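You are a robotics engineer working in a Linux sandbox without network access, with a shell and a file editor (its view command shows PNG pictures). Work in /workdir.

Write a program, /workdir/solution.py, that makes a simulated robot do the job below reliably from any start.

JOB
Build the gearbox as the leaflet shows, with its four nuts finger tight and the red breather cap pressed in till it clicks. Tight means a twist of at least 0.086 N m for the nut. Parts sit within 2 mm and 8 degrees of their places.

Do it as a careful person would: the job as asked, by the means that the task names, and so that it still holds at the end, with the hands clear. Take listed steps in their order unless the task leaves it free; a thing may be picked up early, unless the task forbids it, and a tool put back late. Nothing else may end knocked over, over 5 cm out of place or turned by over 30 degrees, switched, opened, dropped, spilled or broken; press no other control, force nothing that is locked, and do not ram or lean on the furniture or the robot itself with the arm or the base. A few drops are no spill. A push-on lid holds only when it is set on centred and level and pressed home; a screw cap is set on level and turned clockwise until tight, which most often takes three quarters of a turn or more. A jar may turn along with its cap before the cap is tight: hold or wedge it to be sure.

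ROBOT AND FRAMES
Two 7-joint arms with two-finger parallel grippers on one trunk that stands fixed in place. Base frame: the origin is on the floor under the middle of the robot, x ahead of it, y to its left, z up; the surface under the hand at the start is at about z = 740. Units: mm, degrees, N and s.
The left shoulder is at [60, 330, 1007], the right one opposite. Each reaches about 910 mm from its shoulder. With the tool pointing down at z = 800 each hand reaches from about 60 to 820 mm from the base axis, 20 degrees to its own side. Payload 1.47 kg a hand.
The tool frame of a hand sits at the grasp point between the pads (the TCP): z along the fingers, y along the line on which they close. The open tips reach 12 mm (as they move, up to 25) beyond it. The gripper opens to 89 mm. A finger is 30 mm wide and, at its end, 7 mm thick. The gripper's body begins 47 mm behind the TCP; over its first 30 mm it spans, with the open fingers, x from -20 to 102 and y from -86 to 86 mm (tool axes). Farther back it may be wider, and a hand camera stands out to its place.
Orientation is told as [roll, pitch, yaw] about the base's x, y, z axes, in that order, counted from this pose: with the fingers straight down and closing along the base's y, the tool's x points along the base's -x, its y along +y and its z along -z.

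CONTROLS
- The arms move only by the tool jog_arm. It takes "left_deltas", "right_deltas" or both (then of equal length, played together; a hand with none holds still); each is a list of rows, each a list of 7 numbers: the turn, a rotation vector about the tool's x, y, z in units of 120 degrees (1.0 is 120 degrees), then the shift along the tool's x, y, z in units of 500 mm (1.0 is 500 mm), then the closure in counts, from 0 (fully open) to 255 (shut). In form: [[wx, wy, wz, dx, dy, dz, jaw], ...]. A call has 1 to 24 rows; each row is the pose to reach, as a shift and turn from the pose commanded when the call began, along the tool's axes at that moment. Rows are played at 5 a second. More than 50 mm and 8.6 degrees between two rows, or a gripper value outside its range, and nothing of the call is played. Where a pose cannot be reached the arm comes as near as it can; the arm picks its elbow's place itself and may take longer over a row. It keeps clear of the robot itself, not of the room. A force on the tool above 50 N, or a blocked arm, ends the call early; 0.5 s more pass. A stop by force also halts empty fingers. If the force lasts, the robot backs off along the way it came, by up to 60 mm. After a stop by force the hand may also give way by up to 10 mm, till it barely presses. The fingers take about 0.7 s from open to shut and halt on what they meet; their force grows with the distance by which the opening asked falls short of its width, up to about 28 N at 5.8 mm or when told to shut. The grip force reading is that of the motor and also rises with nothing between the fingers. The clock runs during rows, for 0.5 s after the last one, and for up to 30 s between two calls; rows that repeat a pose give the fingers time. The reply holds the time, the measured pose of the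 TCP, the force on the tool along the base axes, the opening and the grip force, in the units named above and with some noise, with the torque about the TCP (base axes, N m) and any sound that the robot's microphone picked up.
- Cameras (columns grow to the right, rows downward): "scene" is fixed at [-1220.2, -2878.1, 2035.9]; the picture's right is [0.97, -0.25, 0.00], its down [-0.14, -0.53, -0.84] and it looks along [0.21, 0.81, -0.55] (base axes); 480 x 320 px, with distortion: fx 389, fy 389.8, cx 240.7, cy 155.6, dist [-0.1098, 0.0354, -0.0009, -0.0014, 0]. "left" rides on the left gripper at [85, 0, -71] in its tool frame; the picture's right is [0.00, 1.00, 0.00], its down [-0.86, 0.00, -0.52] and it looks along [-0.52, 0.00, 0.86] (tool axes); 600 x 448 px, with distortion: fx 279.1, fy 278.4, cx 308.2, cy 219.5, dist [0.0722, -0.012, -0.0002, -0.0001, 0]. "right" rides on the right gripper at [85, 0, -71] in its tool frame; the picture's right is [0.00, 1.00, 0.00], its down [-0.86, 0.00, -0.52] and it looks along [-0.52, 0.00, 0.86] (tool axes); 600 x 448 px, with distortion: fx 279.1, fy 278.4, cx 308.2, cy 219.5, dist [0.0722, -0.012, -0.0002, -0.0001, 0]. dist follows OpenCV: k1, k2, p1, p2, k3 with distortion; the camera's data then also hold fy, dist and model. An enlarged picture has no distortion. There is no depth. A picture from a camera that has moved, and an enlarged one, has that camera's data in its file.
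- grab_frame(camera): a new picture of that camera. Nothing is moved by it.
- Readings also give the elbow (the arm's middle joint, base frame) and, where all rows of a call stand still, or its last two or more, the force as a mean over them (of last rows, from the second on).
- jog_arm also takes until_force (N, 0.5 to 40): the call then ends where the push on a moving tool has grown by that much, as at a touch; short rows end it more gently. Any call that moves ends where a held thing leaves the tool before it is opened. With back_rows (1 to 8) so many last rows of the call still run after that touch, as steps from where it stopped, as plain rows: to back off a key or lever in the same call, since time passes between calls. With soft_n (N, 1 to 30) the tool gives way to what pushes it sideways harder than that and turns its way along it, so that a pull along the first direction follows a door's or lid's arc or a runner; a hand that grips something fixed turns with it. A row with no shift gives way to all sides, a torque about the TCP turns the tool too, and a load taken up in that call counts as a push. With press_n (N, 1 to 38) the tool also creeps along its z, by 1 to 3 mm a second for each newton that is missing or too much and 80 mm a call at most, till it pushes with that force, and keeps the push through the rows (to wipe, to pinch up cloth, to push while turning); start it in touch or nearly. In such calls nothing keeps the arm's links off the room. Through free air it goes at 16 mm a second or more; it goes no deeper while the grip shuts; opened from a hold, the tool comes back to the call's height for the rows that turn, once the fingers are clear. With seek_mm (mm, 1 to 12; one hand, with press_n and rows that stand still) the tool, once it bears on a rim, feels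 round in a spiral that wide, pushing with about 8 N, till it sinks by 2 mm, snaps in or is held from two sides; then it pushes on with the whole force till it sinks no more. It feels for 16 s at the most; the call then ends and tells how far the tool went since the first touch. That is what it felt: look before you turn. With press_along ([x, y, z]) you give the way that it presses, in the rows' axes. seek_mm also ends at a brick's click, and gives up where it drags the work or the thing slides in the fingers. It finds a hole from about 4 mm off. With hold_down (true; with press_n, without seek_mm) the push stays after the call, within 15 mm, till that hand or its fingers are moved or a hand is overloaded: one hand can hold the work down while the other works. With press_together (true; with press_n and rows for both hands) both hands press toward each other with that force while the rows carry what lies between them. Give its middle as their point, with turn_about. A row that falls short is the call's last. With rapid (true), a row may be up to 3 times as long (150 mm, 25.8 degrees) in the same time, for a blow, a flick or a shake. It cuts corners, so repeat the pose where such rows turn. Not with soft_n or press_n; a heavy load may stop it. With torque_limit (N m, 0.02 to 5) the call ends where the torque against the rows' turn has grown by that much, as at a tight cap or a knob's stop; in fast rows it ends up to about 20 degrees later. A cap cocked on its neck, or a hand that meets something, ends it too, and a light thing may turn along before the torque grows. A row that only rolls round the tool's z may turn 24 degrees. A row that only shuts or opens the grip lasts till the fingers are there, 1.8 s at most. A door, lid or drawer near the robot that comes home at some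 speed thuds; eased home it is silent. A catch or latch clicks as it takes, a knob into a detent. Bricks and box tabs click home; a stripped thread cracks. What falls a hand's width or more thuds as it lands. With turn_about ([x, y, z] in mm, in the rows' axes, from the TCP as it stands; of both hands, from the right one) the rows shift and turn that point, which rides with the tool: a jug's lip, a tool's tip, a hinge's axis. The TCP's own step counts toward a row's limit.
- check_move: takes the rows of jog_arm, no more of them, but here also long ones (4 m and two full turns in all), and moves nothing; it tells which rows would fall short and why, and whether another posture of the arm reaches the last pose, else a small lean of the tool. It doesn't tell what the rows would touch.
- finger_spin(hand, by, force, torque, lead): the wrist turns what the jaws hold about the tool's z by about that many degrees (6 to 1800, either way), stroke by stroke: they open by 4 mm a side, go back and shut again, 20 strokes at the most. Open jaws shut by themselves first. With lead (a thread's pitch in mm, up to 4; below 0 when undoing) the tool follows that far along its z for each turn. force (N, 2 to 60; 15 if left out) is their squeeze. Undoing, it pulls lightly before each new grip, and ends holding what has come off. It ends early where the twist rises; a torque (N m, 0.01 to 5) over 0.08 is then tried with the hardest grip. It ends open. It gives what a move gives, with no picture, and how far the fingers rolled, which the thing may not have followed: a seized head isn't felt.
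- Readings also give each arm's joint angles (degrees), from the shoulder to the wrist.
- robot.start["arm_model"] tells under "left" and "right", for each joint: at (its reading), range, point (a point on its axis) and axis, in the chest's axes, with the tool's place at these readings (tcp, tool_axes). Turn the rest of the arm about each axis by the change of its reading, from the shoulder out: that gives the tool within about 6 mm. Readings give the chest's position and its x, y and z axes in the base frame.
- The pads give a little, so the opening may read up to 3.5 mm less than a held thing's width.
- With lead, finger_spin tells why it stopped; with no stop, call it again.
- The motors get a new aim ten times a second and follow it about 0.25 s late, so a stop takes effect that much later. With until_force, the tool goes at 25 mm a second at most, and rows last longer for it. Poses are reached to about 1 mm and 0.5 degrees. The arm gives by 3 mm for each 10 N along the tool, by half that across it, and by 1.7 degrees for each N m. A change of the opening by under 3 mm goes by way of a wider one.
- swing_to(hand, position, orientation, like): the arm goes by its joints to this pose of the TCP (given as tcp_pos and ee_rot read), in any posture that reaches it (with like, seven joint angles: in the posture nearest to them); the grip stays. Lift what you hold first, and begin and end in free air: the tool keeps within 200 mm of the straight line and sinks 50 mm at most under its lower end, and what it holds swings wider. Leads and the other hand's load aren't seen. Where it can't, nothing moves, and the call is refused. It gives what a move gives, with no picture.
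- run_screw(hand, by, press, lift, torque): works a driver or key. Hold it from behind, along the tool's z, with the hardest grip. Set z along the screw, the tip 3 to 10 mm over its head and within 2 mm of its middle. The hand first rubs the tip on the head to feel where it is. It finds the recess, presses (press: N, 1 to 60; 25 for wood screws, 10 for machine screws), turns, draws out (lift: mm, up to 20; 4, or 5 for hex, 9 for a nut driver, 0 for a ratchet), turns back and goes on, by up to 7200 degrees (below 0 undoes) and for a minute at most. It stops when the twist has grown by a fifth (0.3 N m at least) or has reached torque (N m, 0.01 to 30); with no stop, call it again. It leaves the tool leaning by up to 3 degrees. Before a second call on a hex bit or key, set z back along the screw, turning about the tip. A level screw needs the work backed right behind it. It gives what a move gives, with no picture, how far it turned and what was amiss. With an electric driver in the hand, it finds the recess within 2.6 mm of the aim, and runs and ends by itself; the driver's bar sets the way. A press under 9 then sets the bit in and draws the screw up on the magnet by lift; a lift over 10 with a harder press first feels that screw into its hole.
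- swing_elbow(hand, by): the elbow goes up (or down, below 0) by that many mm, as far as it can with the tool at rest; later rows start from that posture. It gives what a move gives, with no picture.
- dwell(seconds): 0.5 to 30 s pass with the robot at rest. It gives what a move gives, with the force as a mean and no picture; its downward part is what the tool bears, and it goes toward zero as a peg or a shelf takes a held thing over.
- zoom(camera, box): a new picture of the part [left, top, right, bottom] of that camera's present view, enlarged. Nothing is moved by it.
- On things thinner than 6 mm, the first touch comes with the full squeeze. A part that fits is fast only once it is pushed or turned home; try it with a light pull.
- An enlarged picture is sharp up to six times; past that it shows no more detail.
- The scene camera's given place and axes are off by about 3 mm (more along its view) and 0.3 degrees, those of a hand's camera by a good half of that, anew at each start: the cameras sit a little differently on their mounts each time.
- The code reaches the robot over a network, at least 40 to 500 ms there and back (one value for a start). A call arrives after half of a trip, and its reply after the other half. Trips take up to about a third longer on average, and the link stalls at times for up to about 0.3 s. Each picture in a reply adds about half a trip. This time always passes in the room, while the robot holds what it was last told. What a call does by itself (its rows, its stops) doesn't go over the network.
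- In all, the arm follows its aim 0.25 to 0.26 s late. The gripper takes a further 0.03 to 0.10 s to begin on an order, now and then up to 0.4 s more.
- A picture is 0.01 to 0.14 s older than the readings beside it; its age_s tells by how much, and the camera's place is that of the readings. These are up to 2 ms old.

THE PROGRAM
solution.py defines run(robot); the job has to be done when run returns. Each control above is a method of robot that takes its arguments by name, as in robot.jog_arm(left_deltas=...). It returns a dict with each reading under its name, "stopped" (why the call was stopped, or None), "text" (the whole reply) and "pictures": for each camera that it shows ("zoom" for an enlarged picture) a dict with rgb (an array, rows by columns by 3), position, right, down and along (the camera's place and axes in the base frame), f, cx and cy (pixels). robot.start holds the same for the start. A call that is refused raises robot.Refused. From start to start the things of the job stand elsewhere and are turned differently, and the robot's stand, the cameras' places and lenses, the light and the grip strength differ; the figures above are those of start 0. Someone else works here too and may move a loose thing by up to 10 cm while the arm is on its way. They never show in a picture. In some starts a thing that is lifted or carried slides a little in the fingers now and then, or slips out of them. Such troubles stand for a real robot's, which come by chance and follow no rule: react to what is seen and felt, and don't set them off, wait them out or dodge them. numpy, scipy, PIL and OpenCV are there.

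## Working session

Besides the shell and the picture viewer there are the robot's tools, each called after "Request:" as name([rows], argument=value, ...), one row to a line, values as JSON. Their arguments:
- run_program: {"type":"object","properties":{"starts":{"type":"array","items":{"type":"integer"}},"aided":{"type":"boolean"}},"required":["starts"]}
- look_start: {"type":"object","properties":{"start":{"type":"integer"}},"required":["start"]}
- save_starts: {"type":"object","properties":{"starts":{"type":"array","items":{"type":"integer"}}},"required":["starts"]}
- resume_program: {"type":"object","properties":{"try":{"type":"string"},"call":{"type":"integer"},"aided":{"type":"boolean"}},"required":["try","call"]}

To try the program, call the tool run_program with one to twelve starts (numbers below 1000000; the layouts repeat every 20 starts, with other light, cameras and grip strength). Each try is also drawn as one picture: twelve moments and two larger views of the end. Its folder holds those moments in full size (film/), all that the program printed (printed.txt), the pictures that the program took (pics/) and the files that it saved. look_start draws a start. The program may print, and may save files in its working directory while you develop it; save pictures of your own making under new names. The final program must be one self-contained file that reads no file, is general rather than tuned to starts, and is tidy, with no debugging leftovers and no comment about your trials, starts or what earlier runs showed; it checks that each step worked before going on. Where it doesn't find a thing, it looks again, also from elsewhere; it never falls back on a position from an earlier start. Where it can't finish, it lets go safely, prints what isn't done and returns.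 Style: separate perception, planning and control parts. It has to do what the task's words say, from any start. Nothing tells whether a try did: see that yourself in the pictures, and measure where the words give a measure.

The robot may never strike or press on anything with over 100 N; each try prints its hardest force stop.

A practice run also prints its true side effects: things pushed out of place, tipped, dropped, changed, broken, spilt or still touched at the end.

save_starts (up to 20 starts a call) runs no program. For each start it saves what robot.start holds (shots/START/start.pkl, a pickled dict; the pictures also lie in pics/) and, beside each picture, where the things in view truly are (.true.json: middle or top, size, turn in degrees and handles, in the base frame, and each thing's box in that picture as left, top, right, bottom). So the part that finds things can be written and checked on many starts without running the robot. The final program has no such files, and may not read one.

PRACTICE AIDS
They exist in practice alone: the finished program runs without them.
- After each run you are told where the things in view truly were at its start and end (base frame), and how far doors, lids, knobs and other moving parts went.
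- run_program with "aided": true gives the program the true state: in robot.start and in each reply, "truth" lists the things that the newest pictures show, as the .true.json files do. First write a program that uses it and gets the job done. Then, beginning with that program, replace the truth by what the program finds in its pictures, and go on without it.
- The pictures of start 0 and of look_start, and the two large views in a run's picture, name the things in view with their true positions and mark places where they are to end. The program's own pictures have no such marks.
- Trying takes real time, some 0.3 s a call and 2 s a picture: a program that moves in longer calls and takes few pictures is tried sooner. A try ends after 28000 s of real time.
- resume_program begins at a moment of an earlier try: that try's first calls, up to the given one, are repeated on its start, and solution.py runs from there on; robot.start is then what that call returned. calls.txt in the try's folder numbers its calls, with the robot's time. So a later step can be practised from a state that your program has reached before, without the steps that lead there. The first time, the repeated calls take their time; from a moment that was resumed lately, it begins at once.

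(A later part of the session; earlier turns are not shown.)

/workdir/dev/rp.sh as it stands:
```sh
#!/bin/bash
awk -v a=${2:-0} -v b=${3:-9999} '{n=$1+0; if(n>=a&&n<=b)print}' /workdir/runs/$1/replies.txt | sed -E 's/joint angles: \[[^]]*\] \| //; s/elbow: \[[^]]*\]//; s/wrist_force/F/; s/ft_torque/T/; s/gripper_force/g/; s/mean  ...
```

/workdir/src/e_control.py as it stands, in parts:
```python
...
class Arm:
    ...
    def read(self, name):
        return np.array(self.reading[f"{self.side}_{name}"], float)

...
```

```bash
cd /workdir; cat > dev/stats.py <<'E'
import sys,glob,re,numpy as np,collections
np.set_printoptions(suppress=True,precision=2,linewidth=200)
S=collections.defaultdict(list)
num=lambda s:np.array([float(x) for x in re.findall(r'-?\d+\.?\d*',s)])
for f in sorted(sum((glob.glob(f'/workdir/runs/{a}*/log.txt') for a in sys.argv[1:]),[])):
    r=f.split('/')[-2].replace('_start',':');z=0;kind='';L=open(f).read().splitlines()
    for i,l in enumerate(L):
        m=re.match(r'\[(\d+) \d+s\] +(.*)',l)
        if not m: continue
        at=f'{r}@{m[1]}';t=m[2]
        if t.startswith('move'): z=num(t)[2]
        if t.startswith('gripped'): kind=re.match(r'gripped ([a-z ]+)',t)[1];first=True
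        if t.startswith('inspect'): S['inspect '+('far ' if z>975 else 'near ')+re.match(r'inspect ([a-z ]+)',t)[1]].append((num(t)[-1],at))
        if t.startswith(('track','heading','studs','closer')): S[re.match(r'[a-z ]+',t)[0]].append((num(t)[-1],at))
        if t.startswith('verify'):
            k=re.match(r'verify ([a-z ]+)',t)[1].split();k=k[0]+k[-1] if 'bearing' in k else ' '.join(k)
            S['verify '+k].append((num(t)[-1],at));S['verify-dz '+k].append((-abs(num(t)[-5]),at))
        if t.startswith('held'):
            n=num(t);S['held '+kind].append((max(n[6],n[13]),at))
for k in sorted(S):
    v=sorted(S[k]);print(k,len(v),'med',round(float(np.median([x for x,_ in v])),2),'low',*[f'{x}({a})' for x,a in v[:3]])
E
python3 dev/stats.py 013; grep -E "SHORT|SETBACK|SURVEYED|leads|study|closer|RELAY|put down" runs/013*/log.txt | cut -c9-230
```

```text
closer ball bearing  1 med 0.92 low 0.92(013:40@196)
closer breather cap  1 med 0.95 low 0.95(013:40@833)
closer large gear  3 med 0.88 low 0.8(013:57@303) 0.88(013:57@290) 0.91(013:57@516)
closer small gear  1 med 0.88 low 0.88(013:40@360)
heading long shaft  4 med 0.82 low 0.81(013:57@519) 0.82(013:40@397) 0.82(013:57@428)
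heading pinion shaft  4 med 0.85 low 0.84(013:40@270) 0.85(013:44@262) 0.85(013:57@199)
heading short shaft  9 med 0.86 low 0.66(013:40@269) 0.68(013:44@261) 0.68(013:57@198)
heading small gear  4 med 0.84 low 0.8(013:57@520) 0.83(013:44@306) 0.85(013:40@398)
held ball bearing  41 med 0.9 low 0.85(013:44@397) 0.86(013:44@392) 0.88(013:40@501)
held breather cap  8 med 0.84 low 0.78(013:40@839) 0.79(013:44@685) 0.83(013:40@854)
held cover  6 med 0.79 low 0.76(013:40@439) 0.77(013:57@562) 0.78(013:40@443)
held large gear  22 med 0.88 low 0.81(013:44@319) 0.84(013:57@211) 0.84(013:57@547)
held long shaft  6 med 0.71 low 0.68(013:40@261) 0.69(013:44@253) 0.71(013:57@185)
held nut  26 med 0.88 low 0.75(013:57@720) 0.82(013:57@801) 0.84(013:44@495)
held pinion shaft  6 med 0.76 low 0.73(013:40@229) 0.75(013:44@221) 0.76(013:40@224)
held short shaft  6 med 0.73 low 0.72(013:40@240) 0.72(013:44@237) 0.73(013:40@245)
held small gear  10 med 0.83 low 0.75(013:57@401) 0.8(013:40@384) 0.8(013:57@397)
inspect far ball bearing  37 med 0.97 low 0.84(013:57@371) 0.86(013:57@265) 0.86(013:57@498)
inspect far breather cap  9 med 0.98 low 0.91(013:57@490) 0.93(013:40@164) 0.93(013:57@276)
inspect far cover  9 med 0.84 low 0.78(013:57@486) 0.8(013:40@161) 0.83(013:40@346)
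inspect far large gear  13 med 0.86 low 0.49(013:57@259) 0.81(013:57@68) 0.82(013:40@175)
inspect far long shaft  5 med 0.79 low 0.79(013:40@162) 0.79(013:44@163) 0.79(013:44@55)
inspect far nut  43 med 0.74 low 0.25(013:57@58) 0.31(013:44@58) 0.31(013:57@59)
inspect far pinion shaft  8 med 0.84 low 0.24(013:57@274) 0.35(013:57@487) 0.41(013:57@488)
inspect far short shaft  5 med 0.82 low 0.76(013:44@174) 0.79(013:44@66) 0.82(013:40@62)
inspect far small gear  7 med 0.81 low 0.77(013:57@71) 0.79(013:40@74) 0.81(013:44@62)
inspect near ball bearing  22 med 0.99 low 0.91(013:57@636) 0.92(013:57@573) 0.93(013:44@404)
inspect near breather cap  4 med 0.94 low 0.93(013:57@925) 0.94(013:40@835) 0.94(013:44@681)
inspect near cover  3 med 0.83 low 0.8(013:40@435) 0.83(013:44@330) 0.83(013:57@558)
inspect near large gear  11 med 0.88 low 0.81(013:40@415) 0.83(013:44@310) 0.84(013:40@275)
inspect near long shaft  3 med 0.86 low 0.82(013:57@181) 0.86(013:44@244) 0.87(013:40@252)
inspect near nut  13 med 0.82 low 0.71(013:44@491) 0.78(013:57@797) 0.79(013:44@424)
inspect near pinion shaft  3 med 0.86 low 0.8(013:40@220) 0.86(013:57@149) 0.87(013:44@212)
inspect near short shaft  3 med 0.88 low 0.85(013:40@236) 0.88(013:44@228) 0.88(013:57@165)
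inspect near small gear  6 med 0.86 low 0.85(013:40@380) 0.85(013:57@411) 0.86(013:44@288)
studs  25 med 0.58 low 0.08(013:57@643) 0.09(013:44@411) 0.23(013:40@499)
track cover  25 med 0.73 low 0.59(013:40@459) 0.61(013:44@354) 0.64(013:44@431)
track gear case  52 med 0.78 low 0.55(013:44@317) 0.56(013:57@545) 0.58(013:40@422)
verify breather cap 3 med 0.96 low 0.94(013:57@940) 0.96(013:40@865) 0.99(013:44@696)
verify cover 3 med 0.81 low 0.78(013:40@448) 0.81(013:57@571) 0.85(013:44@343)
verify long shaft 3 med 0.84 low 0.8(013:44@258) 0.84(013:40@266) 0.85(013:57@195)
verify lowerbearing 9 med 1.0 low 0.97(013:40@216) 0.98(013:40@122) 0.98(013:44@126)
verify middle large gear 3 med 0.88 low 0.84(013:44@280) 0.88(013:40@289) 0.9(013:57@326)
verify nut 12 med 0.87 low 0.84(013:44@489) 0.84(013:44@677) 0.85(013:40@784)
verify output large gear 3 med 0.9 low 0.83(013:44@324) 0.9(013:40@429) 0.93(013:57@552)
verify pinion shaft 3 med 0.91 low 0.9(013:44@226) 0.91(013:57@163) 0.93(013:40@234)
verify short shaft 3 med 0.83 low 0.81(013:40@250) 0.83(013:57@179) 0.84(013:44@242)
verify small gear 3 med 0.82 low 0.8(013:44@302) 0.82(013:40@394) 0.83(013:57@425)
verify upperbearing 9 med 0.9 low 0.87(013:40@470) 0.88(013:44@365) 0.89(013:57@591)
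verify-dz breather cap 3 med -0.54 low -0.56(013:44@696) -0.54(013:40@865) -0.39(013:57@940)
verify-dz cover 3 med -0.11 low -0.48(013:44@343) -0.11(013:57@571) -0.07(013:40@448)
verify-dz long shaft 3 med -1.51 low -1.97(013:57@195) -1.51(013:44@258) -1.34(013:40@266)
verify-dz lowerbearing 9 med -0.93 low -1.35(013:40@102) -1.25(013:57@103) -1.23(013:57@123)
verify-dz middle large gear 3 med -0.49 low -0.73(013:57@326) -0.49(013:40@289) -0.28(013:44@280)
verify-dz nut 12 med -0.47 low -1.04(013:40@643) -1.0(013:40@784) -0.88(013:44@615)
verify-dz output large gear 3 med -0.78 low -1.32(013:44@324) -0.78(013:40@429) -0.45(013:57@552)
verify-dz pinion shaft 3 med -0.38 low -0.99(013:40@234) -0.38(013:44@226) -0.2(013:57@163)
verify-dz short shaft 3 med -0.3 low -0.88(013:40@250) -0.3(013:44@242) -0.0(013:57@179)
verify-dz small gear 3 med -0.44 low -0.78(013:40@394) -0.44(013:44@302) -0.24(013:57@425)
verify-dz upperbearing 9 med -0.34 low -1.1(013:44@422) -0.51(013:57@632) -0.44(013:44@385)
_start40/log.txt:[82 155s] SURVEYED 18 missing []
_start40/log.txt:[129 249s] SETBACK lower output bearing the ball bearing slipped out of the fingers
_start40/log.txt:[184 344s] leads ['ball bearing'] [[571.0, -126.0, 755.0], [588.0, 377.0, 755.0], [909.0, -462.0, 755.0], [582.0, 344.0, 755.0], [623.0, 307.0, 755.0], [357.0, 212.0, 755.0]]
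_start40/log.txt:[190 359s] study ball bearing [ 570.67 -126.16  755.  ] [ 569.76 -125.92  744.33] 0.33 fit 0.88
_start40/log.txt:[196 373s] closer ball bearing [ 569.76 -125.92  744.33] [ 570.05 -125.85  744.72] 0.32 fit 0.92
_start40/log.txt:[196 373s] SURVEYED 16 missing []
_start40/log.txt:[292 565s] plan small gear left [689.53  -3.69 769.16  -0.     5.   124.33] 43.2 18.2 RELAY 0>0
_start40/log.txt:[296 580s] SHORT left [689.53  -3.69 876.9   -0.     5.   124.33] [ -8.53  11.29 123.    -0.2   -0.2   -0.83]
_start40/log.txt:[297 581s] SHORT left [689.53  -3.69 876.9   -0.     5.   124.33] [ -8.93  10.99 122.7   -0.2   -0.2   -0.83]
_start40/log.txt:[298 582s] SHORT left [689.53  -3.69 876.9   -0.     5.   124.33] [ -8.83  10.99 121.6    0.1   -0.1   -0.73]
_start40/log.txt:[298 582s] SETBACK small gear the left arm fell short of its pose
_start40/log.txt:[346 670s] leads ['small gear'] [[686.0, -6.0, 755.0], [579.0, 346.0, 755.0], [601.0, 412.0, 755.0], [630.0, 303.0, 755.0], [930.0, -452.0, 755.0]]
_start40/log.txt:[354 687s] study small gear [686.44  -6.16 755.  ] [690.03  -5.26 749.83] 2.12 fit 0.75
_start40/log.txt:[360 699s] closer small gear [690.03  -5.26 749.83] [690.22  -5.6  750.35] 0.4 fit 0.88
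_start40/log.txt:[360 699s] SURVEYED 11 missing []
_start40/log.txt:[363 704s] plan small gear right [ 688.86   -6.92  769.27    0.03    4.6  -135.59] 43.2 18.35 RELAY 0>0
_start40/log.txt:[365 711s] plan small gear right [ 688.75   -6.89  769.27    0.03    4.6  -135.79] 43.2 18.36 RELAY 0>0
_start40/log.txt:[375 740s] put down small gear [ 0.11  0.52 -0.86] 0.28 [-0.1  1.   0.1]
_start40/log.txt:[398 777s] plan large gear right [ 785.43 -307.38  780.37   -0.     10.   -165.17] 34.0 19.14 RELAY 0>0
_start40/log.txt:[400 786s] plan large gear right [ 785.45 -307.34  780.37   -0.     10.   -165.24] 34.0 19.14 RELAY 0>0
_start40/log.txt:[410 814s] put down large gear [-0.39  0.38  0.08] 0.27 [-0.7  0.6 -2.4]
_start40/log.txt:[784 1612s] plan breather cap left [689.83  53.28 770.69  -0.     0.   123.16] 28.0 10.6 RELAY 0>0
_start40/log.txt:[788 1627s] SHORT left [689.83  53.28 876.92  -0.     0.   123.16] [ -6.83   6.72 122.68   0.    -0.    -0.86]
_start40/log.txt:[789 1628s] SHORT left [689.83  53.28 876.92  -0.     0.   123.16] [ -6.63   5.72 122.18   0.     0.1   -0.76]
_start40/log.txt:[790 1629s] SHORT left [689.83  53.28 876.92  -0.     0.   123.16] [ -6.83   5.62 121.88   0.     0.1   -0.36]
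_start40/log.txt:[790 1629s] SETBACK breather cap the left arm fell short of its pose
_start40/log.txt:[819 1682s] leads ['breather cap'] [[696.0, 44.0, 755.0], [484.0, 74.0, 755.0], [931.0, -454.0, 755.0]]
_start40/log.txt:[827 1700s] study breather cap [696.27  44.43 755.  ] [695.34  44.99 750.44] 0.4 fit 0.94
_start40/log.txt:[833 1713s] closer breather cap [695.34  44.99 750.44] [695.24  45.11 751.12] 0.45 fit 0.95
_start40/log.txt:[833 1713s] SURVEYED 1 missing []
_start40/log.txt:[833 1713s] plan breather cap left [688.57  52.74 770.74  -0.23   0.39 130.72] 28.0 10.8 RELAY 0>0
_start40/log.txt:[835 1721s] plan breather cap left [688.46  52.58 770.74  -0.24   0.38 130.03] 28.0 10.79 RELAY 0>0
_start40/log.txt:[845 1748s] put down breather cap [ 0.8  -0.4   0.27] 0.13 [0.3 0.1 0.4]
_start40/log.txt:[864 1782s] SHORT left [581.1   36.2  877.17   0.1    0.   130.2 ] [ 0.2   0.4  -7.27  0.    0.    0.  ]
_start44/log.txt:[82 169s] SURVEYED 18 missing []
_start44/log.txt:[131 284s] SETBACK lower output bearing the fingers missed the ball bearing
_start44/log.txt:[187 388s] SURVEYED 16 missing []
_start44/log.txt:[385 832s] plan ball bearing right [ 703.94 -278.05  766.32   -0.     -0.   -269.82] 42.0 30.87 RELAY 0>0
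_start44/log.txt:[388 844s] plan ball bearing right [ 703.36 -264.22  769.62   -0.    -15.   -257.91] 42.0 32.5 RELAY 0>0
_start44/log.txt:[399 881s] put down ball bearing [ 0.2   0.06 -0.19] 0.22 [-0.2 -0.3  0.2]
_start44/log.txt:[695 1587s] SHORT left [530.2   34.3  877.23  -0.3    0.    50.  ] [ 0.7   1.1  -6.53 -0.1   0.1  -0.1 ]
_start57/log.txt:[81 147s] SURVEYED 18 missing []
_start57/log.txt:[199 373s] plan large gear right [ 688.23 -288.46  778.36   -0.      0.   -150.59] 34.0 12.46 RELAY 0>0
_start57/log.txt:[203 390s] plan large gear right [ 688.24 -288.82  778.36   -0.      0.   -150.74] 34.0 12.46 RELAY 0>0
_start57/log.txt:[213 419s] put down large gear [-1.02  0.17  0.41] 0.25 [ 0.6  0.5 -2.1]
_start57/log.txt:[226 448s] SETBACK middle large gear the large gear slipped out of the fingers
_start57/log.txt:[276 530s] leads ['large gear', 'large gear'] [[486.0, -22.0, 755.0], [795.0, -259.0, 755.0], [591.0, 491.0, 755.0], [600.0, 433.0, 755.0], [611.0, 366.0, 755.0], [769.0, 104.0, 755.0], [404.0, 120.0, 755.
_start57/log.txt:[284 548s] study large gear [486.12 -22.18 755.  ] [487.61 -23.66 750.14] 0.18 fit 0.71
_start57/log.txt:[290 562s] closer large gear [487.61 -23.66 750.14] [487.66 -23.55 750.25] 0.27 fit 0.88
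_start57/log.txt:[290 562s] study large gear [486.12 -22.18 755.  ] fit 0.0
_start57/log.txt:[297 578s] study large gear [ 794.92 -259.36  755.  ] [ 793.59 -265.3   750.32] 0.23 fit 0.72
_start57/log.txt:[303 591s] closer large gear [ 793.59 -265.3   750.32] [ 793.64 -265.41  750.12] 0.42 fit 0.8
_start57/log.txt:[303 591s] SURVEYED 12 missing []
_start57/log.txt:[334 656s] SETBACK small gear the fingers missed the small gear
_start57/log.txt:[385 745s] SURVEYED 11 missing []
_start57/log.txt:[388 749s] plan small gear right [ 669.17 -113.32  778.36    0.     -0.    -98.24] 34.0 12.8 RELAY 0>0
_start57/log.txt:[393 766s] plan small gear right [ 669.17 -113.21  778.36    0.     -0.    -98.08] 34.0 12.8 RELAY 0>0
_start57/log.txt:[403 792s] put down small gear [0.08 0.39 0.04] 0.2 [-0.2 -0.8  0.3]
_start57/log.txt:[429 834s] plan large gear right [ 797.16 -264.81  781.49   -0.05   14.58 -173.48] 34.0 20.42 RELAY 0>0
_start57/log.txt:[434 851s] plan large gear right [ 797.45 -265.16  781.49   -0.05   14.58 -173.58] 34.0 20.43 RELAY 0>0
_start57/log.txt:[444 878s] put down large gear [ 0.65  0.17 -0.77] 0.07 [ 0.  -0.5 -1.9]
_start57/log.txt:[455 901s] SETBACK output large gear the large gear slipped out of the fingers
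_start57/log.txt:[502 980s] leads ['large gear'] [[588.0, -13.0, 755.0], [602.0, 408.0, 755.0], [597.0, 433.0, 755.0], [783.0, 168.0, 755.0], [410.0, 117.0, 755.0], [760.0, 76.0, 755.0]]
_start57/log.txt:[508 993s] study large gear [588.22 -12.8  755.  ] [590.26   2.62 765.34] 36.12 fit 0.71
_start57/log.txt:[516 1012s] closer large gear [590.26   2.62 765.34] [590.47   2.37 765.63] 36.34 fit 0.91
_start57/log.txt:[516 1012s] SURVEYED 10 missing []
_start57/log.txt:[520 1019s] plan large gear right [590.59 -15.63 791.65  -0.36  11.34 -90.22] 34.0 19.41 RELAY 36>0
_start57/log.txt:[533 1060s] put down large gear [-0.24  0.13 -0.38] 0.05 [ 0.   0.  -1.8]
_start57/log.txt:[591 1176s] plan ball bearing right [ 831.87 -180.46  771.22    0.     25.   -159.43] 42.0 37.8 RELAY 0>0
_start57/log.txt:[596 1193s] plan ball bearing right [ 832.04 -180.82  771.22    0.     25.   -159.37] 42.0 37.8 RELAY 0>0
_start57/log.txt:[606 1220s] put down ball bearing [-0.61  0.34 -0.52] 0.3 [ 1.   0.5 -0.3]
_start57/log.txt:[714 1446s] plan nut right [ 664.69  -81.88  768.11   -0.     -0.   -129.96] 26.0 12.87 RELAY 0>0
_start57/log.txt:[716 1454s] plan nut right [ 664.88  -82.22  768.11   -0.      0.   -129.35] 26.0 12.87 RELAY 0>0
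_start57/log.txt:[726 1484s] put down nut [-0.25  0.42 -0.34] 0.1 [-0.1 -0.1  1.4]
_start57/log.txt:[939 1954s] SHORT left [630.   85.2 877.2  -0.1   0.1 129.8] [ 0.3 -0.8 -7.6  0.1 -0.1  0. ]
```

```bash
cd /workdir && dev/rp.sh 013_start40 861 865 260; grep -h -E "verify (long|lower)|press" runs/013*/log.txt | cut -c1-150 | head -18; grep -h "tighten" runs/013_start44/log.txt | cut -c1-120; ls -la --time-style=full-iso runs/013_start40/pics | sed -n '10p;200p;400p'; ls runs/013_start40/pics | wc -l
```

```text
861 jog_arm {'left': (5, 255), 'until_force': 5} clock: 1776.5 p: [581.5, 36.9, 837.5] r: [0.1, -0.1, 130.2] F: [0.6, -0.9, -0.2] mF: [-0.09, -0.29, 0.18] T: [0.02, -0.02, 0.0] width: 16.0 g: 27.3  left joints allow a turn about the tool's z of: [180.0, -220.0
862 jog_arm {'left': (8, 255), 'press_n': 12} clock: 1778.8 p: [581.1, 36.2, 833.9] r: [0.1, 0.0, 130.2] F: [-6.2, 2.4, 12.9] mF: [-5.68, 2.46, 10.34] T: [0.11, 0.17, -0.02] width: 16.0 g: 26.8  left joints allow a turn about the tool's z of: [180.0, -220.0] h
863 jog_arm {'left': (1, 198)} clock: 1780.3 p: [581.0, 36.2, 833.9] r: [0.1, 0.0, 130.2] F: [0.0, -0.3, -0.3] mF: [-0.19, -0.01, 0.31] T: [-0.01, 0.02, -0.01] width: 19.7 g: 0.0  left joints allow a turn about the tool's z of: [180.0, -220.0]
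864 jog_arm {'left': (7, 198)} clock: 1782.4 p: [581.3, 36.6, 869.9] r: [0.1, 0.0, 130.2] F: [0.0, 0.5, 0.3] mF: [-0.3, 0.03, -0.32] T: [0.01, -0.01, 0.01] width: 19.7 g: 0.0  left joints allow a turn about the tool's z of: [180.0, -220.0]
865 zoom {'camera': 'left', 'box': [259, 191, 359, 266]} 5.95 times; it has an f, cx and cy of its own
[102 196s] verify lower input bearing [-0.2   0.01 -1.35 -0.29 -0.25  0.73] fit 0.99
[122 234s] verify lower middle bearing [-0.21  0.01 -0.9  -0.26 -0.32 -0.92] fit 0.98
[216 414s] verify lower output bearing [ 0.14 -0.12 -0.7  -0.03  0.36 -3.31] fit 0.97
[266 515s] verify long shaft [ 0.04 -0.32  1.34  0.2  -0.3  -0.22] fit 0.84
[862 1779s] press 12 [580.62  35.72 796.75] [-6.2  2.4 12.9] 1
[104 221s] verify lower input bearing [-0.54 -0.   -0.52  0.31 -0.6  -4.27] fit 1.0
[126 270s] verify lower middle bearing [ 0.27  0.21 -0.42 -0.46  0.12 -0.42] fit 0.98
[210 443s] verify lower output bearing [ 0.02 -0.01 -0.93  0.27  0.02  0.91] fit 1.0
[258 549s] verify long shaft [ 0.19 -0.41  1.51  0.47 -0.17 -0.28] fit 0.8
[693 1583s] press 12 [531.18  35.41 796.87] [-5.   4.6 10.6] 1
[103 190s] verify lower input bearing [ 0.03 -0.   -1.25  0.29  0.16  0.3 ] fit 1.0
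[123 226s] verify lower middle bearing [ 0.03 -0.01 -1.23  0.31  0.17 -0.52] fit 1.0
[145 271s] verify lower output bearing [ 0.23  0.06 -1.05 -0.37  0.21 -1.66] fit 1.0
[195 370s] verify long shaft [-0.07 -0.19  1.97  0.54  0.22 -0.89] fit 0.85
[937 1951s] press 12 [629.95  85.49 796.86] [-4.   3.4 11.7] 1
[474 1064s]    tighten 3 [0.13 0.04] 13.1
[476 1066s]    tighten 6 [0.12 0.09] 13.1
[481 1071s]    tighten 9 [0.18 0.13 0.09 0.03 0.13] 13.1
[486 1077s]    tighten 12 [0.15 0.14 0.1  0.11 0.1 ] 13.3
[538 1217s]    tighten 3 [0.07] 12.8
[539 1218s]    tighten 6 [0.08] 12.8
[540 1219s]    tighten 9 [0.1] 12.8
[542 1221s]    tighten 12 [0.12 0.06] 12.8
[544 1224s]    tighten 15 [0.11 0.05] 12.8
[546 1226s]    tighten 18 [0.16 0.05] 12.8
[551 1231s]    tighten 21 [0.17 0.09 0.09 0.12 0.16] 13.3
[605 1376s]    tighten 3 [0.09] 13.4
[607 1379s]    tighten 6 [0.13 0.08] 13.4
[612 1384s]    tighten 9 [0.2  0.14 0.1  0.11 0.11] 13.4
[667 1533s]    tighten 3 [0.08] 13.3
[668 1534s]    tighten 6 [0.1] 13.3
[669 1536s]    tighten 9 [0.11] 13.3
[674 1541s]    tighten 12 [0.14 0.08 0.14 0.14 0.15] 13.2
-rw-r--r-- 1 agent agent    272 1970-01-01 00:00:00.000000000 +0000 008_left.json
-rw-r--r-- 1 agent agent    194 1970-01-01 00:00:00.000000000 +0000 282_zoom.json
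-rw-r--r-- 1 agent agent    196 1970-01-01 00:00:00.000000000 +0000 775_zoom.json
458
```

```bash
cd /workdir && grep -h -E " (insert|push home)" runs/013*/log.txt | grep True | cut -c1-130 | head -40; grep -h "held" runs/013*/log.txt | python3 -c "
import sys,re,numpy as np
np.set_printoptions(suppress=True,precision=2,linewidth=200)
A=np.array([[float(x) for x in re.findall(r'-?\d+\.?\d*',l)][2:] for l in sys.stdin])
print(np.percentile(A,[0,5,50,95,100],axis=0))"
```

```text
[247 480s] insert [ 0.21 -0.28  0.55  0.18  0.13 -0.06] [ 0.2 -0.4  0.8] True
[445 890s] insert [ 0.23 -0.06 -0.03 -0.06 -0.02  0.16] [ 0.7  0.4 -3.6] True
[525 1048s] insert [-0.27 -0.38 -0.24 -0.1  -0.18 -0.23] [-1.1 -0.3 -0.8] True
[590 1190s] insert [-0.21 -0.31 -0.29 -0.31 -0.03  0.03] [-1.   0.   0.7] True
[659 1342s] insert [-0.07 -0.29 -0.68 -0.02  0.1   0.31] [0.3 0.1 0.5] True
[728 1493s] insert [ 0.29 -0.58 -0.38 -0.08 -0.14  0.01] [-0.6 -0.5  0.2] True
[97 209s] insert [-0.1  -0.32  0.44 -0.19  0.26 -0.25] [-0.4  0.6  0.6] True
[277 596s] insert [0.65 0.21 0.73 0.11 0.27 0.21] [-0.3  0.8 -1.9] True
[435 956s] insert [-0.44  0.19 -0.24 -0.01  0.1   0.25] [ 0.5 -0.6  0.7] True
[502 1111s] insert [-0.15 -0.14 -0.34 -0.14 -0.12  0.41] [0.1 0.2 0.3] True
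[567 1270s] insert [-0.68  0.02 -0.09 -0.08 -0.05  0.11] [0.6 0.4 0.2] True
[160 305s] insert [-0.14  0.43  0.42  0.26  0.16  0.17] [-0.3 -1.  -0.2] True
[192 367s] insert [-0.53  0.43  0.54  0.1  -0.04 -0.37] [ 0.2 -0.4  0.4] True
[584 1166s] insert [ 0.76 -0.33  0.91  0.07  0.14 -0.02] [-1.1  0.8  0.1] True
[625 1258s] insert [ 0.29 -0.18  0.75 -0.09 -0.08  0.03] [-0.5  0.6 -0.2] True
[667 1336s] insert [ 0.07  0.18 -0.76 -0.01 -0.09 -0.08] [ 0.1  0.1 -0.1] True
[745 1525s] insert [-0.25  0.14 -0.38  0.08 -0.15 -0.16] [ 0.7  0.  -0.9] True
[876 1820s] insert [-0.1   0.18 -0.25  0.06  0.2   0.02] [ 0.9  0.8 -0.3] True
[[-0.91 -0.22 -1.71 -0.21 -1.39 -1.68  0.66 -2.65 -0.2  -2.04 -0.37 -4.06 -1.71  0.68]
 [-0.42 -0.11 -0.06 -0.08 -0.27 -0.53  0.69 -1.69 -0.11 -0.55 -0.18 -1.15 -0.86  0.72]
 [ 0.    0.03  0.01  0.   -0.01  0.    0.86 -0.08  0.03  0.21 -0.01  0.    0.    0.87]
 [ 0.43  0.45  0.16  0.08  0.35  0.41  0.92  0.54  0.44  1.77  0.11  1.22  0.54  0.92]
 [ 0.87  0.71  1.73  0.26  0.61  0.95  0.95  1.7   0.63  3.18  0.26  8.21  2.1   0.95]]
```

```bash
cd /workdir && wc -l src/*.py && cat src/a_geometry.py src/b_parts.py
```

```text
   117 src/a_geometry.py
   301 src/b_parts.py
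   696 src/c_perception.py
   448 src/d_planning.py
   268 src/e_control.py
   470 src/f_job.py
  2300 total
"""Builds the two-stage gearbox of the leaflet with two arms and their hand cameras.

The file has five parts: geometry, perception, planning, control and the job itself.
Lengths are in mm, angles in degrees and forces in N. A frame is a 4 x 4 matrix; a hand
pose is the vector [x, y, z, roll, pitch, yaw] with a yaw that is not wrapped.
"""
from collections import Counter
from dataclasses import dataclass, replace
from functools import lru_cache
from heapq import heapify, heappop, heappush
from itertools import islice, product
from operator import itemgetter

import cv2
import numpy as np
from scipy.optimize import least_squares
from scipy.spatial.transform import Rotation


# ======================================================================================
# Geometry
# ======================================================================================

UP = np.array([0.0, 0.0, 1.0])


def frame(position=(0, 0, 0), yaw=0.0, pitch=0.0, roll=0.0):
    result = np.eye(4)
    result[:3, :3] = Rotation.from_euler("xyz", [roll, pitch, yaw], degrees=True).as_matrix()
    result[:3, 3] = position
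    return result


def nudge(change):
    """The frame of a change (a shift and a rotation vector), or the frames of many."""
    change = np.asarray(change, float)
    rows = change.reshape(-1, 6)
    result = np.zeros((len(rows), 4, 4))
    result[:, :3, :3] = Rotation.from_rotvec(rows[:, 3:], degrees=True).as_matrix()
    result[:, :3, 3], result[:, 3, 3] = rows[:, :3], 1
    return result.reshape(*change.shape[:-1], 4, 4)


def change_between(first, second):
    """The shift and rotation vector, in the first frame's axes, that lead to the second."""
    step = np.linalg.inv(first) @ second
    return np.r_[step[:3, 3], Rotation.from_matrix(step[:3, :3]).as_rotvec(degrees=True)]


def apply(placed, points):
    return np.asarray(points, float) @ placed[:3, :3].T + placed[:3, 3]


def raised(placed, by):
    return frame((0, 0, by)) @ placed


def heading(placed):
    return float(np.degrees(np.arctan2(placed[1, 0], placed[0, 0])))


def lean(placed):
    return float(np.degrees(np.arccos(np.clip(placed[2, 2], -1, 1))))


def apart(first, second):
    """The level distance between two frames."""
    return float(np.linalg.norm(first[:2, 3] - second[:2, 3]))


def wrap(angle, period=360.0):
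    return (angle + period / 2) % period - period / 2


def unit(vectors):
    return vectors / np.maximum(np.linalg.norm(vectors, axis=-1, keepdims=True), 1e-9)


def spokes(angles):
    radians = np.radians(np.asarray(angles, float))
    return np.stack([np.cos(radians), np.sin(radians), np.zeros_like(radians)], axis=-1)


FINGERS_DOWN = np.diag([-1.0, 1.0, -1.0, 1.0])
CAMERA_MOUNT = frame((85.1, 0, -71.3), pitch=-31.1) @ frame(yaw=90)
FULL_OPENING = 89.0
SIDE_SIGN = {"left": 1.0, "right": -1.0}


def tool_frame(pose):
    return frame(pose[:3], pose[5], pose[4], pose[3]) @ FINGERS_DOWN


def tool_pose(tool, near_yaw):
    """The hand pose of a tool frame, with its yaw on the branch next to near_yaw."""
    roll, pitch, yaw = Rotation.from_matrix((tool @ FINGERS_DOWN)[:3, :3]).as_euler(
        "xyz", degrees=True)
    return np.r_[tool[:3, 3], roll, pitch, near_yaw + wrap(yaw - near_yaw)]


def above(pose, by):
    return pose + np.array([0, 0, by, 0, 0, 0.0])


def tip_reach(opening):
    """How far the fingertips stand beyond the TCP; they swing on 55 mm links."""
    return float(np.sqrt(55.0 ** 2 - (opening / 2 - 9.0) ** 2) - 29.85)


def shoulder(side):
    return np.array([60.0, 330.0 * SIDE_SIGN[side], 1007.0])


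def bearing_from_shoulder(side, position):
    offset = np.asarray(position)[:2] - shoulder(side)[:2]
    return float(np.degrees(np.arctan2(offset[1], offset[0])))


@dataclass
class Solid:
    """A box with rounded upright corners about the origin of a frame; also serves as cylinder."""
    placed: np.ndarray
    half: np.ndarray
    rounding: float = 0.0

    def moved(self, by):
        return Solid(by @ self.placed, self.half, self.rounding)

    def distance(self, points):
        beyond = np.abs((points - self.placed[:3, 3]) @ self.placed[:3, :3]) - self.half
        x, y, z = beyond[..., 0] + self.rounding, beyond[..., 1] + self.rounding, beyond[..., 2]
        level = (np.hypot(np.maximum(x, 0), np.maximum(y, 0))
                 + np.minimum(np.maximum(x, y), 0) - self.rounding)
        return (np.hypot(np.maximum(level, 0), np.maximum(z, 0))
                + np.minimum(np.maximum(level, z), 0))

    def hull(self, margin):
        around = spokes(np.arange(15, 360, 30))
        rim = np.sign(around) * (self.half - self.rounding) + around * (self.rounding + margin)
        return apply(self.placed, np.vstack([rim - UP * self.half, rim + UP * self.half]))

    def skin(self, spacing):
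        """Points all over the surface of the box round this solid."""
        ticks = [np.linspace(-1, 1, int(np.ceil(2 * half / spacing)) + 1) for half in self.half]
        grid = np.stack(np.meshgrid(*ticks), -1).reshape(-1, 3)
        return apply(self.placed, grid[np.abs(grid).max(axis=1) == 1] * self.half)


def box(half_x, half_y, bottom, top, centre=(0, 0), rounding=0.0):
    return Solid(frame((*centre, (bottom + top) / 2)),
                 np.array([half_x, half_y, (top - bottom) / 2]), rounding)


def cylinder(radius, bottom, top, centre=(0, 0)):
    return box(radius, radius, bottom, top, centre, radius)


# An edge is a row of six numbers: a point and the direction in which the edge runs there.

def circle(radius, height, centre=(0, 0), count=48):
    outward = spokes(np.arange(count) * 360 / count)
    return np.hstack([outward * radius + [*centre, height], np.cross(UP, outward)])


def line(start, end, count):
    start, end = np.asarray(start, float), np.asarray(end, float)
    points = start + np.outer(np.arange(1, count + 1) / (count + 1), end - start)
    return np.hstack([points, np.tile(unit(end - start), (count, 1))])


def polygon(corners, count):
    return np.vstack([line(a, b, count) for a, b in zip(corners, np.roll(corners, -1, axis=0))])


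def rectangle(half_x, half_y, height, centre=(0, 0), count=16):
    signs = np.array([[1, 1, 0], [-1, 1, 0], [-1, -1, 0], [1, -1, 0]])
    return polygon(signs * [half_x, half_y, 0] + [*centre, height], count)


def hexagon(radius, height, count=8):
    return polygon(spokes(np.arange(0, 360, 60)) * radius + UP * height, count)


def ribs(number, radius, bottom, top, count):
    return np.vstack([line(corner + UP * bottom, corner + UP * top, count)
                      for corner in spokes(np.arange(number) * 360 / number) * radius])


def teeth(number, root, tip, height, phase):
    knee = tip - 1.9
    tooth = np.vstack([line((a, side * wide, height), (b, side * narrow, height), 1)
                       for side in (-1, 1)
                       for a, wide, b, narrow in ((root, 1.1, knee, 1.1), (knee, 1.1, tip, 0.4))])
    gap = moved_edges(circle(root, height, count=1), frame(yaw=180 / number))
    return np.vstack([moved_edges(np.vstack([tooth, gap]), frame(yaw=(k + phase) * 360 / number))
                      for k in range(number)])


def moved_edges(edges, by):
    return np.hstack([apply(by, edges[:, :3]), edges[:, 3:] @ by[:3, :3].T])


@dataclass(eq=False)
class Kind:
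    """What a sort of thing looks like and how it is held, about the middle of its foot."""
    name: str
    edges: list
    solids: list
    level: float                # the height of its most telling edges
    period: float = 0.0         # the turn after which it fits again; 0 where it is round
    look_period: float = 0.0    # the turn after which it looks the same again
    flanks: tuple = ()          # radius, bottom and top of the cylinders whose outline shows
    bores: tuple = ()           # the radii of the rings that stand out on both of its faces
    colour: str = None          # None for bare steel
    reversible: bool = False    # whether it is the same upside down
    grip_width: float = 0.0
    grip_height: float = 0.0    # where the fingertips end
    handles: tuple = ()         # width, bottom and top of the stretches that can be pinched
    righting: float = 0.0       # the lean from which it surely settles onto its foot

    @property
    def height(self):
        return max(solid.placed[2, 3] + solid.half[2] for solid in self.solids)

    @property
    def radius(self):
        return max(max(solid.half[:2]) for solid in self.solids)

    @property
    def extent(self):
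        """How far it reaches from its middle."""
        return float(np.hypot(self.radius, self.height / 2))


# The case and the cover have their y axis along the shafts, toward the yellow mark.
BENCH_HEIGHT = 740.0
SEATS = ((0.0, 48.0), (0.0, 6.0), (0.0, -36.0))
STUDS = ((-33.0, -68.0), (33.0, 68.0), (33.0, -68.0), (-33.0, 68.0))
BREATHER_HOLE = (31.0, -15.0)
CASE_FLOOR, CASE_RINGS, CASE_RIM, STUD_TOP = 6.7, 11.0, 26.0, 75.0
COVER_PLATE, COVER_SEAT, COVER_RINGS = 37.8, 38.3, 47.1
SHAFT_COLLAR, HEXAGON_TOP, SHAFT_SHOULDER = 8.0, 49.5, 55.2
TOOTH_HEIGHT, GEAR_HEIGHT = 12.0, 20.5
THREAD_PITCH, THREAD_START = 1.25, 71.8
CAP_STEM = 7.0


def seat_rings(height):
    return [circle(radius, height, seat) for seat in SEATS for radius in (16.25, 18.65)]


def shaft(name, length, collar_top, edges, solids=(), flanks=(), **others):
    """A shaft with a journal at either end, and with what is special about it."""
    rims = ((3.3, 0), (4.7, 1.5), (8.3, SHAFT_COLLAR), (8.3, collar_top), (5.7, SHAFT_SHOULDER),
            (4.7, length - 1.5), (3.3, length))
    return Kind(
        name, [circle(radius, height, count=int(6 * radius)) for radius, height in rims] + edges,
        [cylinder(3.3, 0, length), cylinder(4.7, 1.5, length - 1.5), *solids,
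         cylinder(8.3, SHAFT_COLLAR, collar_top), cylinder(5.8, collar_top, SHAFT_SHOULDER)],
        flanks=((4.7, 1.5, length - 1.5), (8.3, SHAFT_COLLAR, collar_top), *flanks),
        grip_width=11.8, grip_height=34.0, handles=((11.8, 32.0, SHAFT_SHOULDER),), **others)


def hexagon_shaft(name, length, collar_top):
    return shaft(name, length, collar_top,
                 [hexagon(6.8, collar_top, 6), hexagon(6.8, HEXAGON_TOP, 6),
                  ribs(6, 6.8, collar_top, HEXAGON_TOP, 14)],
                 level=HEXAGON_TOP, period=60, look_period=60)


def gear(name, colour, number, root, tip, phase):
    return Kind(
        name,
        [hexagon(7.7, GEAR_HEIGHT, 12), hexagon(7.7, 0, 12), circle(11.0, GEAR_HEIGHT),
         teeth(number, root, tip, TOOTH_HEIGHT, phase), teeth(number, root, tip, 0, phase)],
        [cylinder(tip, 0, TOOTH_HEIGHT), cylinder(11.0, TOOTH_HEIGHT - 1, GEAR_HEIGHT)],
        level=GEAR_HEIGHT, period=60, look_period=180, bores=(7.0,), colour=colour,
        grip_width=22.0, grip_height=13.5, righting=35,
        handles=((22.0, TOOTH_HEIGHT, GEAR_HEIGHT), (2 * tip, 0, TOOTH_HEIGHT)))


BEARING = Kind(
    "ball bearing",
    [circle(radius, face) for radius in (5.75, 7.05, 8.45, 11.6, 13.0, 14.2) for face in (0, 9.0)],
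    [cylinder(15.0, 0, 9.0)], level=9.0, bores=(7.8, 12.2), colour="blue", reversible=True,
    grip_width=30.0, grip_height=3.0, handles=((30.0, 0.5, 8.5),), righting=45)
PINION_SHAFT = shaft(
    "pinion shaft", 85.0, 10.0, [teeth(14, 11.3, 15.6, face, 0) for face in (10.0, 22.0)],
    [cylinder(15.6, 10.0, 22.0)], [(5.8, 22.0, SHAFT_SHOULDER)], level=22.0, look_period=360 / 14)
SHORT_SHAFT = hexagon_shaft("short shaft", 69.0, 10.0)
LONG_SHAFT = hexagon_shaft("long shaft", 85.0, 30.5)
SHAFTS = (PINION_SHAFT, SHORT_SHAFT, LONG_SHAFT)
LARGE_GEAR = gear("large gear", "yellow", 28, 25.4, 29.8, 0.5)
SMALL_GEAR = gear("small gear", "black", 14, 11.3, 15.6, 0)
TEETH = {PINION_SHAFT: (14, 0.0), SMALL_GEAR: (14, 0.0), LARGE_GEAR: (28, 0.5)}  # number, phase
NUT = Kind(
    "nut", [hexagon(7.45, 11.5), hexagon(7.45, 0.5), ribs(6, 7.45, 0.5, 11.5, 6),
            circle(4.3, 11.7, count=36), circle(4.3, 0.3, count=36)],
    [cylinder(6.5, 0, 12.0)], level=11.5, period=60, look_period=60, bores=(4.0,), reversible=True,
    grip_width=13.0, grip_height=4.0, handles=((14.0, 0.5, 11.5),), righting=30)
CAP = Kind(
    "breather cap", [circle(6.5, 22.0), circle(8.0, 20.1), circle(8.0, CAP_STEM),
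                     circle(3.2, 0, count=20), circle(4.3, 1.2, count=24)],
    [cylinder(8.0, CAP_STEM, 20.1), cylinder(6.5, 19.6, 22.0), cylinder(4.3, 0.3, 8.0)],
    level=22.0, flanks=((8.0, CAP_STEM, 20.1), (4.3, 1.2, CAP_STEM)), colour="red",
    grip_width=16.0, grip_height=12.0, handles=((16.0, CAP_STEM, 20.1),), righting=10)
COVER = Kind(
    "cover",
    seat_rings(COVER_RINGS) + [rectangle(20.3, 3.4, COVER_PLATE, (0, 73.9), 10)]
    + [circle(5.0, COVER_PLATE, hole, 20) for hole in (*STUDS, BREATHER_HOLE)],
    [box(45, 80, 0, COVER_PLATE, rounding=8)]
    + [cylinder(18.65, COVER_PLATE, COVER_RINGS, seat) for seat in SEATS],
    level=COVER_RINGS, period=360, look_period=360, grip_width=37.3, grip_height=39.5,
    handles=((37.3, COVER_PLATE, COVER_RINGS),))
BOSS = Kind("boss of the cover", [], [cylinder(18.65, 0, 4)], level=4, bores=(16.25,),
            reversible=True, grip_width=60.0)
CASE = Kind(
    "gear case", seat_rings(CASE_RINGS) + [rectangle(30.2, 3.0, CASE_FLOOR, (0, 89.2), 8)]
    + [circle(2.8, STUD_TOP, stud, 16) for stud in STUDS]
    + [polygon([(x, y, CASE_RIM - 0.4) for x, y in (
        (41, 50), (13, 75), (-13, 75), (-41, 50), (-41, -50), (-13, -75), (13, -75), (41, -50))], 10)],
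    [box(55, 95, 0, CASE_FLOOR, rounding=8)]
    + [box(2.2, 80, 0, CASE_RIM, (x, 0)) for x in (-42.8, 42.8)]
    + [box(45, 2.2, 0, CASE_RIM, (0, y)) for y in (-77.8, 77.8)]
    + [box(15, 7, 0, CASE_RIM).moved(frame((31.7 * x, 67.7 * y, 0), -41.8 * x * y))
       for x, y in np.sign(STUDS)]
    + [cylinder(3.8, 0, STUD_TOP, stud) for stud in STUDS],
    level=CASE_RINGS, look_period=360)
BLOCK = Kind(
    "shaft block",
    [rectangle(25, 105, 13.0, count=30)] + [circle(5.5, 13.0, (0, y), 20) for y in (-27.5, 27.5)],
    [box(25, 105, 0, 13.0)], level=13.0, look_period=180)
BLOCK_SOCKETS = [(0.0, y, 5.0) for y in (-82.5, 82.5, -27.5, 27.5)]
LEAFLET = Kind(
    "leaflet", [line((0, -212, 0), (0, 212, 0), 200)],
    [box(3, 215, 0, 310, (3, 0)).moved(frame(pitch=30)), box(40, 215, 0, 200, (155, 0)),
     box(70, 215, 0, 95, (125, 0))], level=0.0)
BACK_OF_BENCH = Kind("back of the bench", [], [box(40, 650, 0, 200, (405, 0))], level=0.0)


@dataclass(eq=False)
class Slot:
    """A place in the gearbox: its point in the case, and heights of the part's foot."""
    name: str
    kind: Kind
    point: tuple
    home: float
    entry: float                # where the part first meets the gearbox on its way down
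    ring: float = None          # the top of a bearing's seat
    shaft: "Slot" = None        # the shaft that a gear goes onto
    mate: "Slot" = None         # the gear that it meshes with


def leaflet_steps():
    """The slots of the gearbox in the order in which the leaflet fills them."""
    names = ("input", "middle", "output")
    tops = [CASE_FLOOR + kind.height for kind in SHAFTS]
    pinion, short, long = (Slot(kind.name, kind, seat, CASE_FLOOR, CASE_FLOOR + BEARING.height)
                           for kind, seat in zip(SHAFTS, SEATS))
    low, high, plate = CASE_FLOOR + 10, CASE_FLOOR + 10 + GEAR_HEIGHT, CASE_RIM + COVER_PLATE
    small = Slot("small gear", SMALL_GEAR, SEATS[1], high, tops[1], shaft=short)
    return [
        *(Slot(f"lower {name} bearing", BEARING, seat, CASE_FLOOR, CASE_RINGS, CASE_RINGS)
          for name, seat in zip(names, SEATS)),
        pinion, short, long,
        Slot("middle large gear", LARGE_GEAR, SEATS[1], low, tops[1], shaft=short, mate=pinion),
        small,
        Slot("output large gear", LARGE_GEAR, SEATS[2], high, tops[2], shaft=long, mate=small),
        Slot("cover", COVER, (0, 0), CASE_RIM, STUD_TOP),
        *(Slot(f"upper {name} bearing", BEARING, seat, CASE_RIM + COVER_SEAT, top,
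               CASE_RIM + COVER_RINGS) for name, seat, top in zip(names, SEATS, tops)),
        *(Slot(f"nut {k + 1}", NUT, stud, plate, STUD_TOP) for k, stud in enumerate(STUDS)),
        Slot("breather cap", CAP, BREATHER_HOLE, plate - CAP_STEM, plate)]


@dataclass(eq=False)
class Thing:
    kind: Kind
    placed: np.ndarray

    @property
    def position(self):
        return self.placed[:3, 3]

    @property
    def middle(self):
        return apply(self.placed, UP * self.kind.height / 2)

    @property
    def solids(self):
        return [solid.moved(self.placed) for solid in self.kind.solids]


def solids_of(things):
    return [solid for thing in things for solid in thing.solids]


def room_at(points, solids):
    """How far points are from the bench top and from the nearest of the solids."""
    return np.min([points[:, 2] - BENCH_HEIGHT] + [solid.distance(points) for solid in solids], 0)


def finger_solids(opening):
    """The pads, their backings and their links, in the tool frame."""
    tip, gap = tip_reach(opening), opening / 2
    return [solid for side in (-1, 1) for solid in (
        box(15, 3.5, tip - 39, tip, (0, side * (gap + 3.5))),
        box(9, 3.5, tip - 39, tip - 8, (0, side * (gap + 10.5))),
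        box(14, 15, tip - 62, tip - 37, (0, side * (gap + 17))))]


def body_solids(opening):
    """The knuckles, the gripper's body, its camera and the wrist, in the tool frame."""
    return [
        box(14, opening / 2 + 42, -85, -44), box(26, 44, -80, -46), box(42, 52, -230, -77),
        box(58, 18, -120, -75), box(18, 18, -100, -53, (86, 0)), box(20, 8, -120, -75, (55, 0)),
        box(55, 125, -300, -190)]
```

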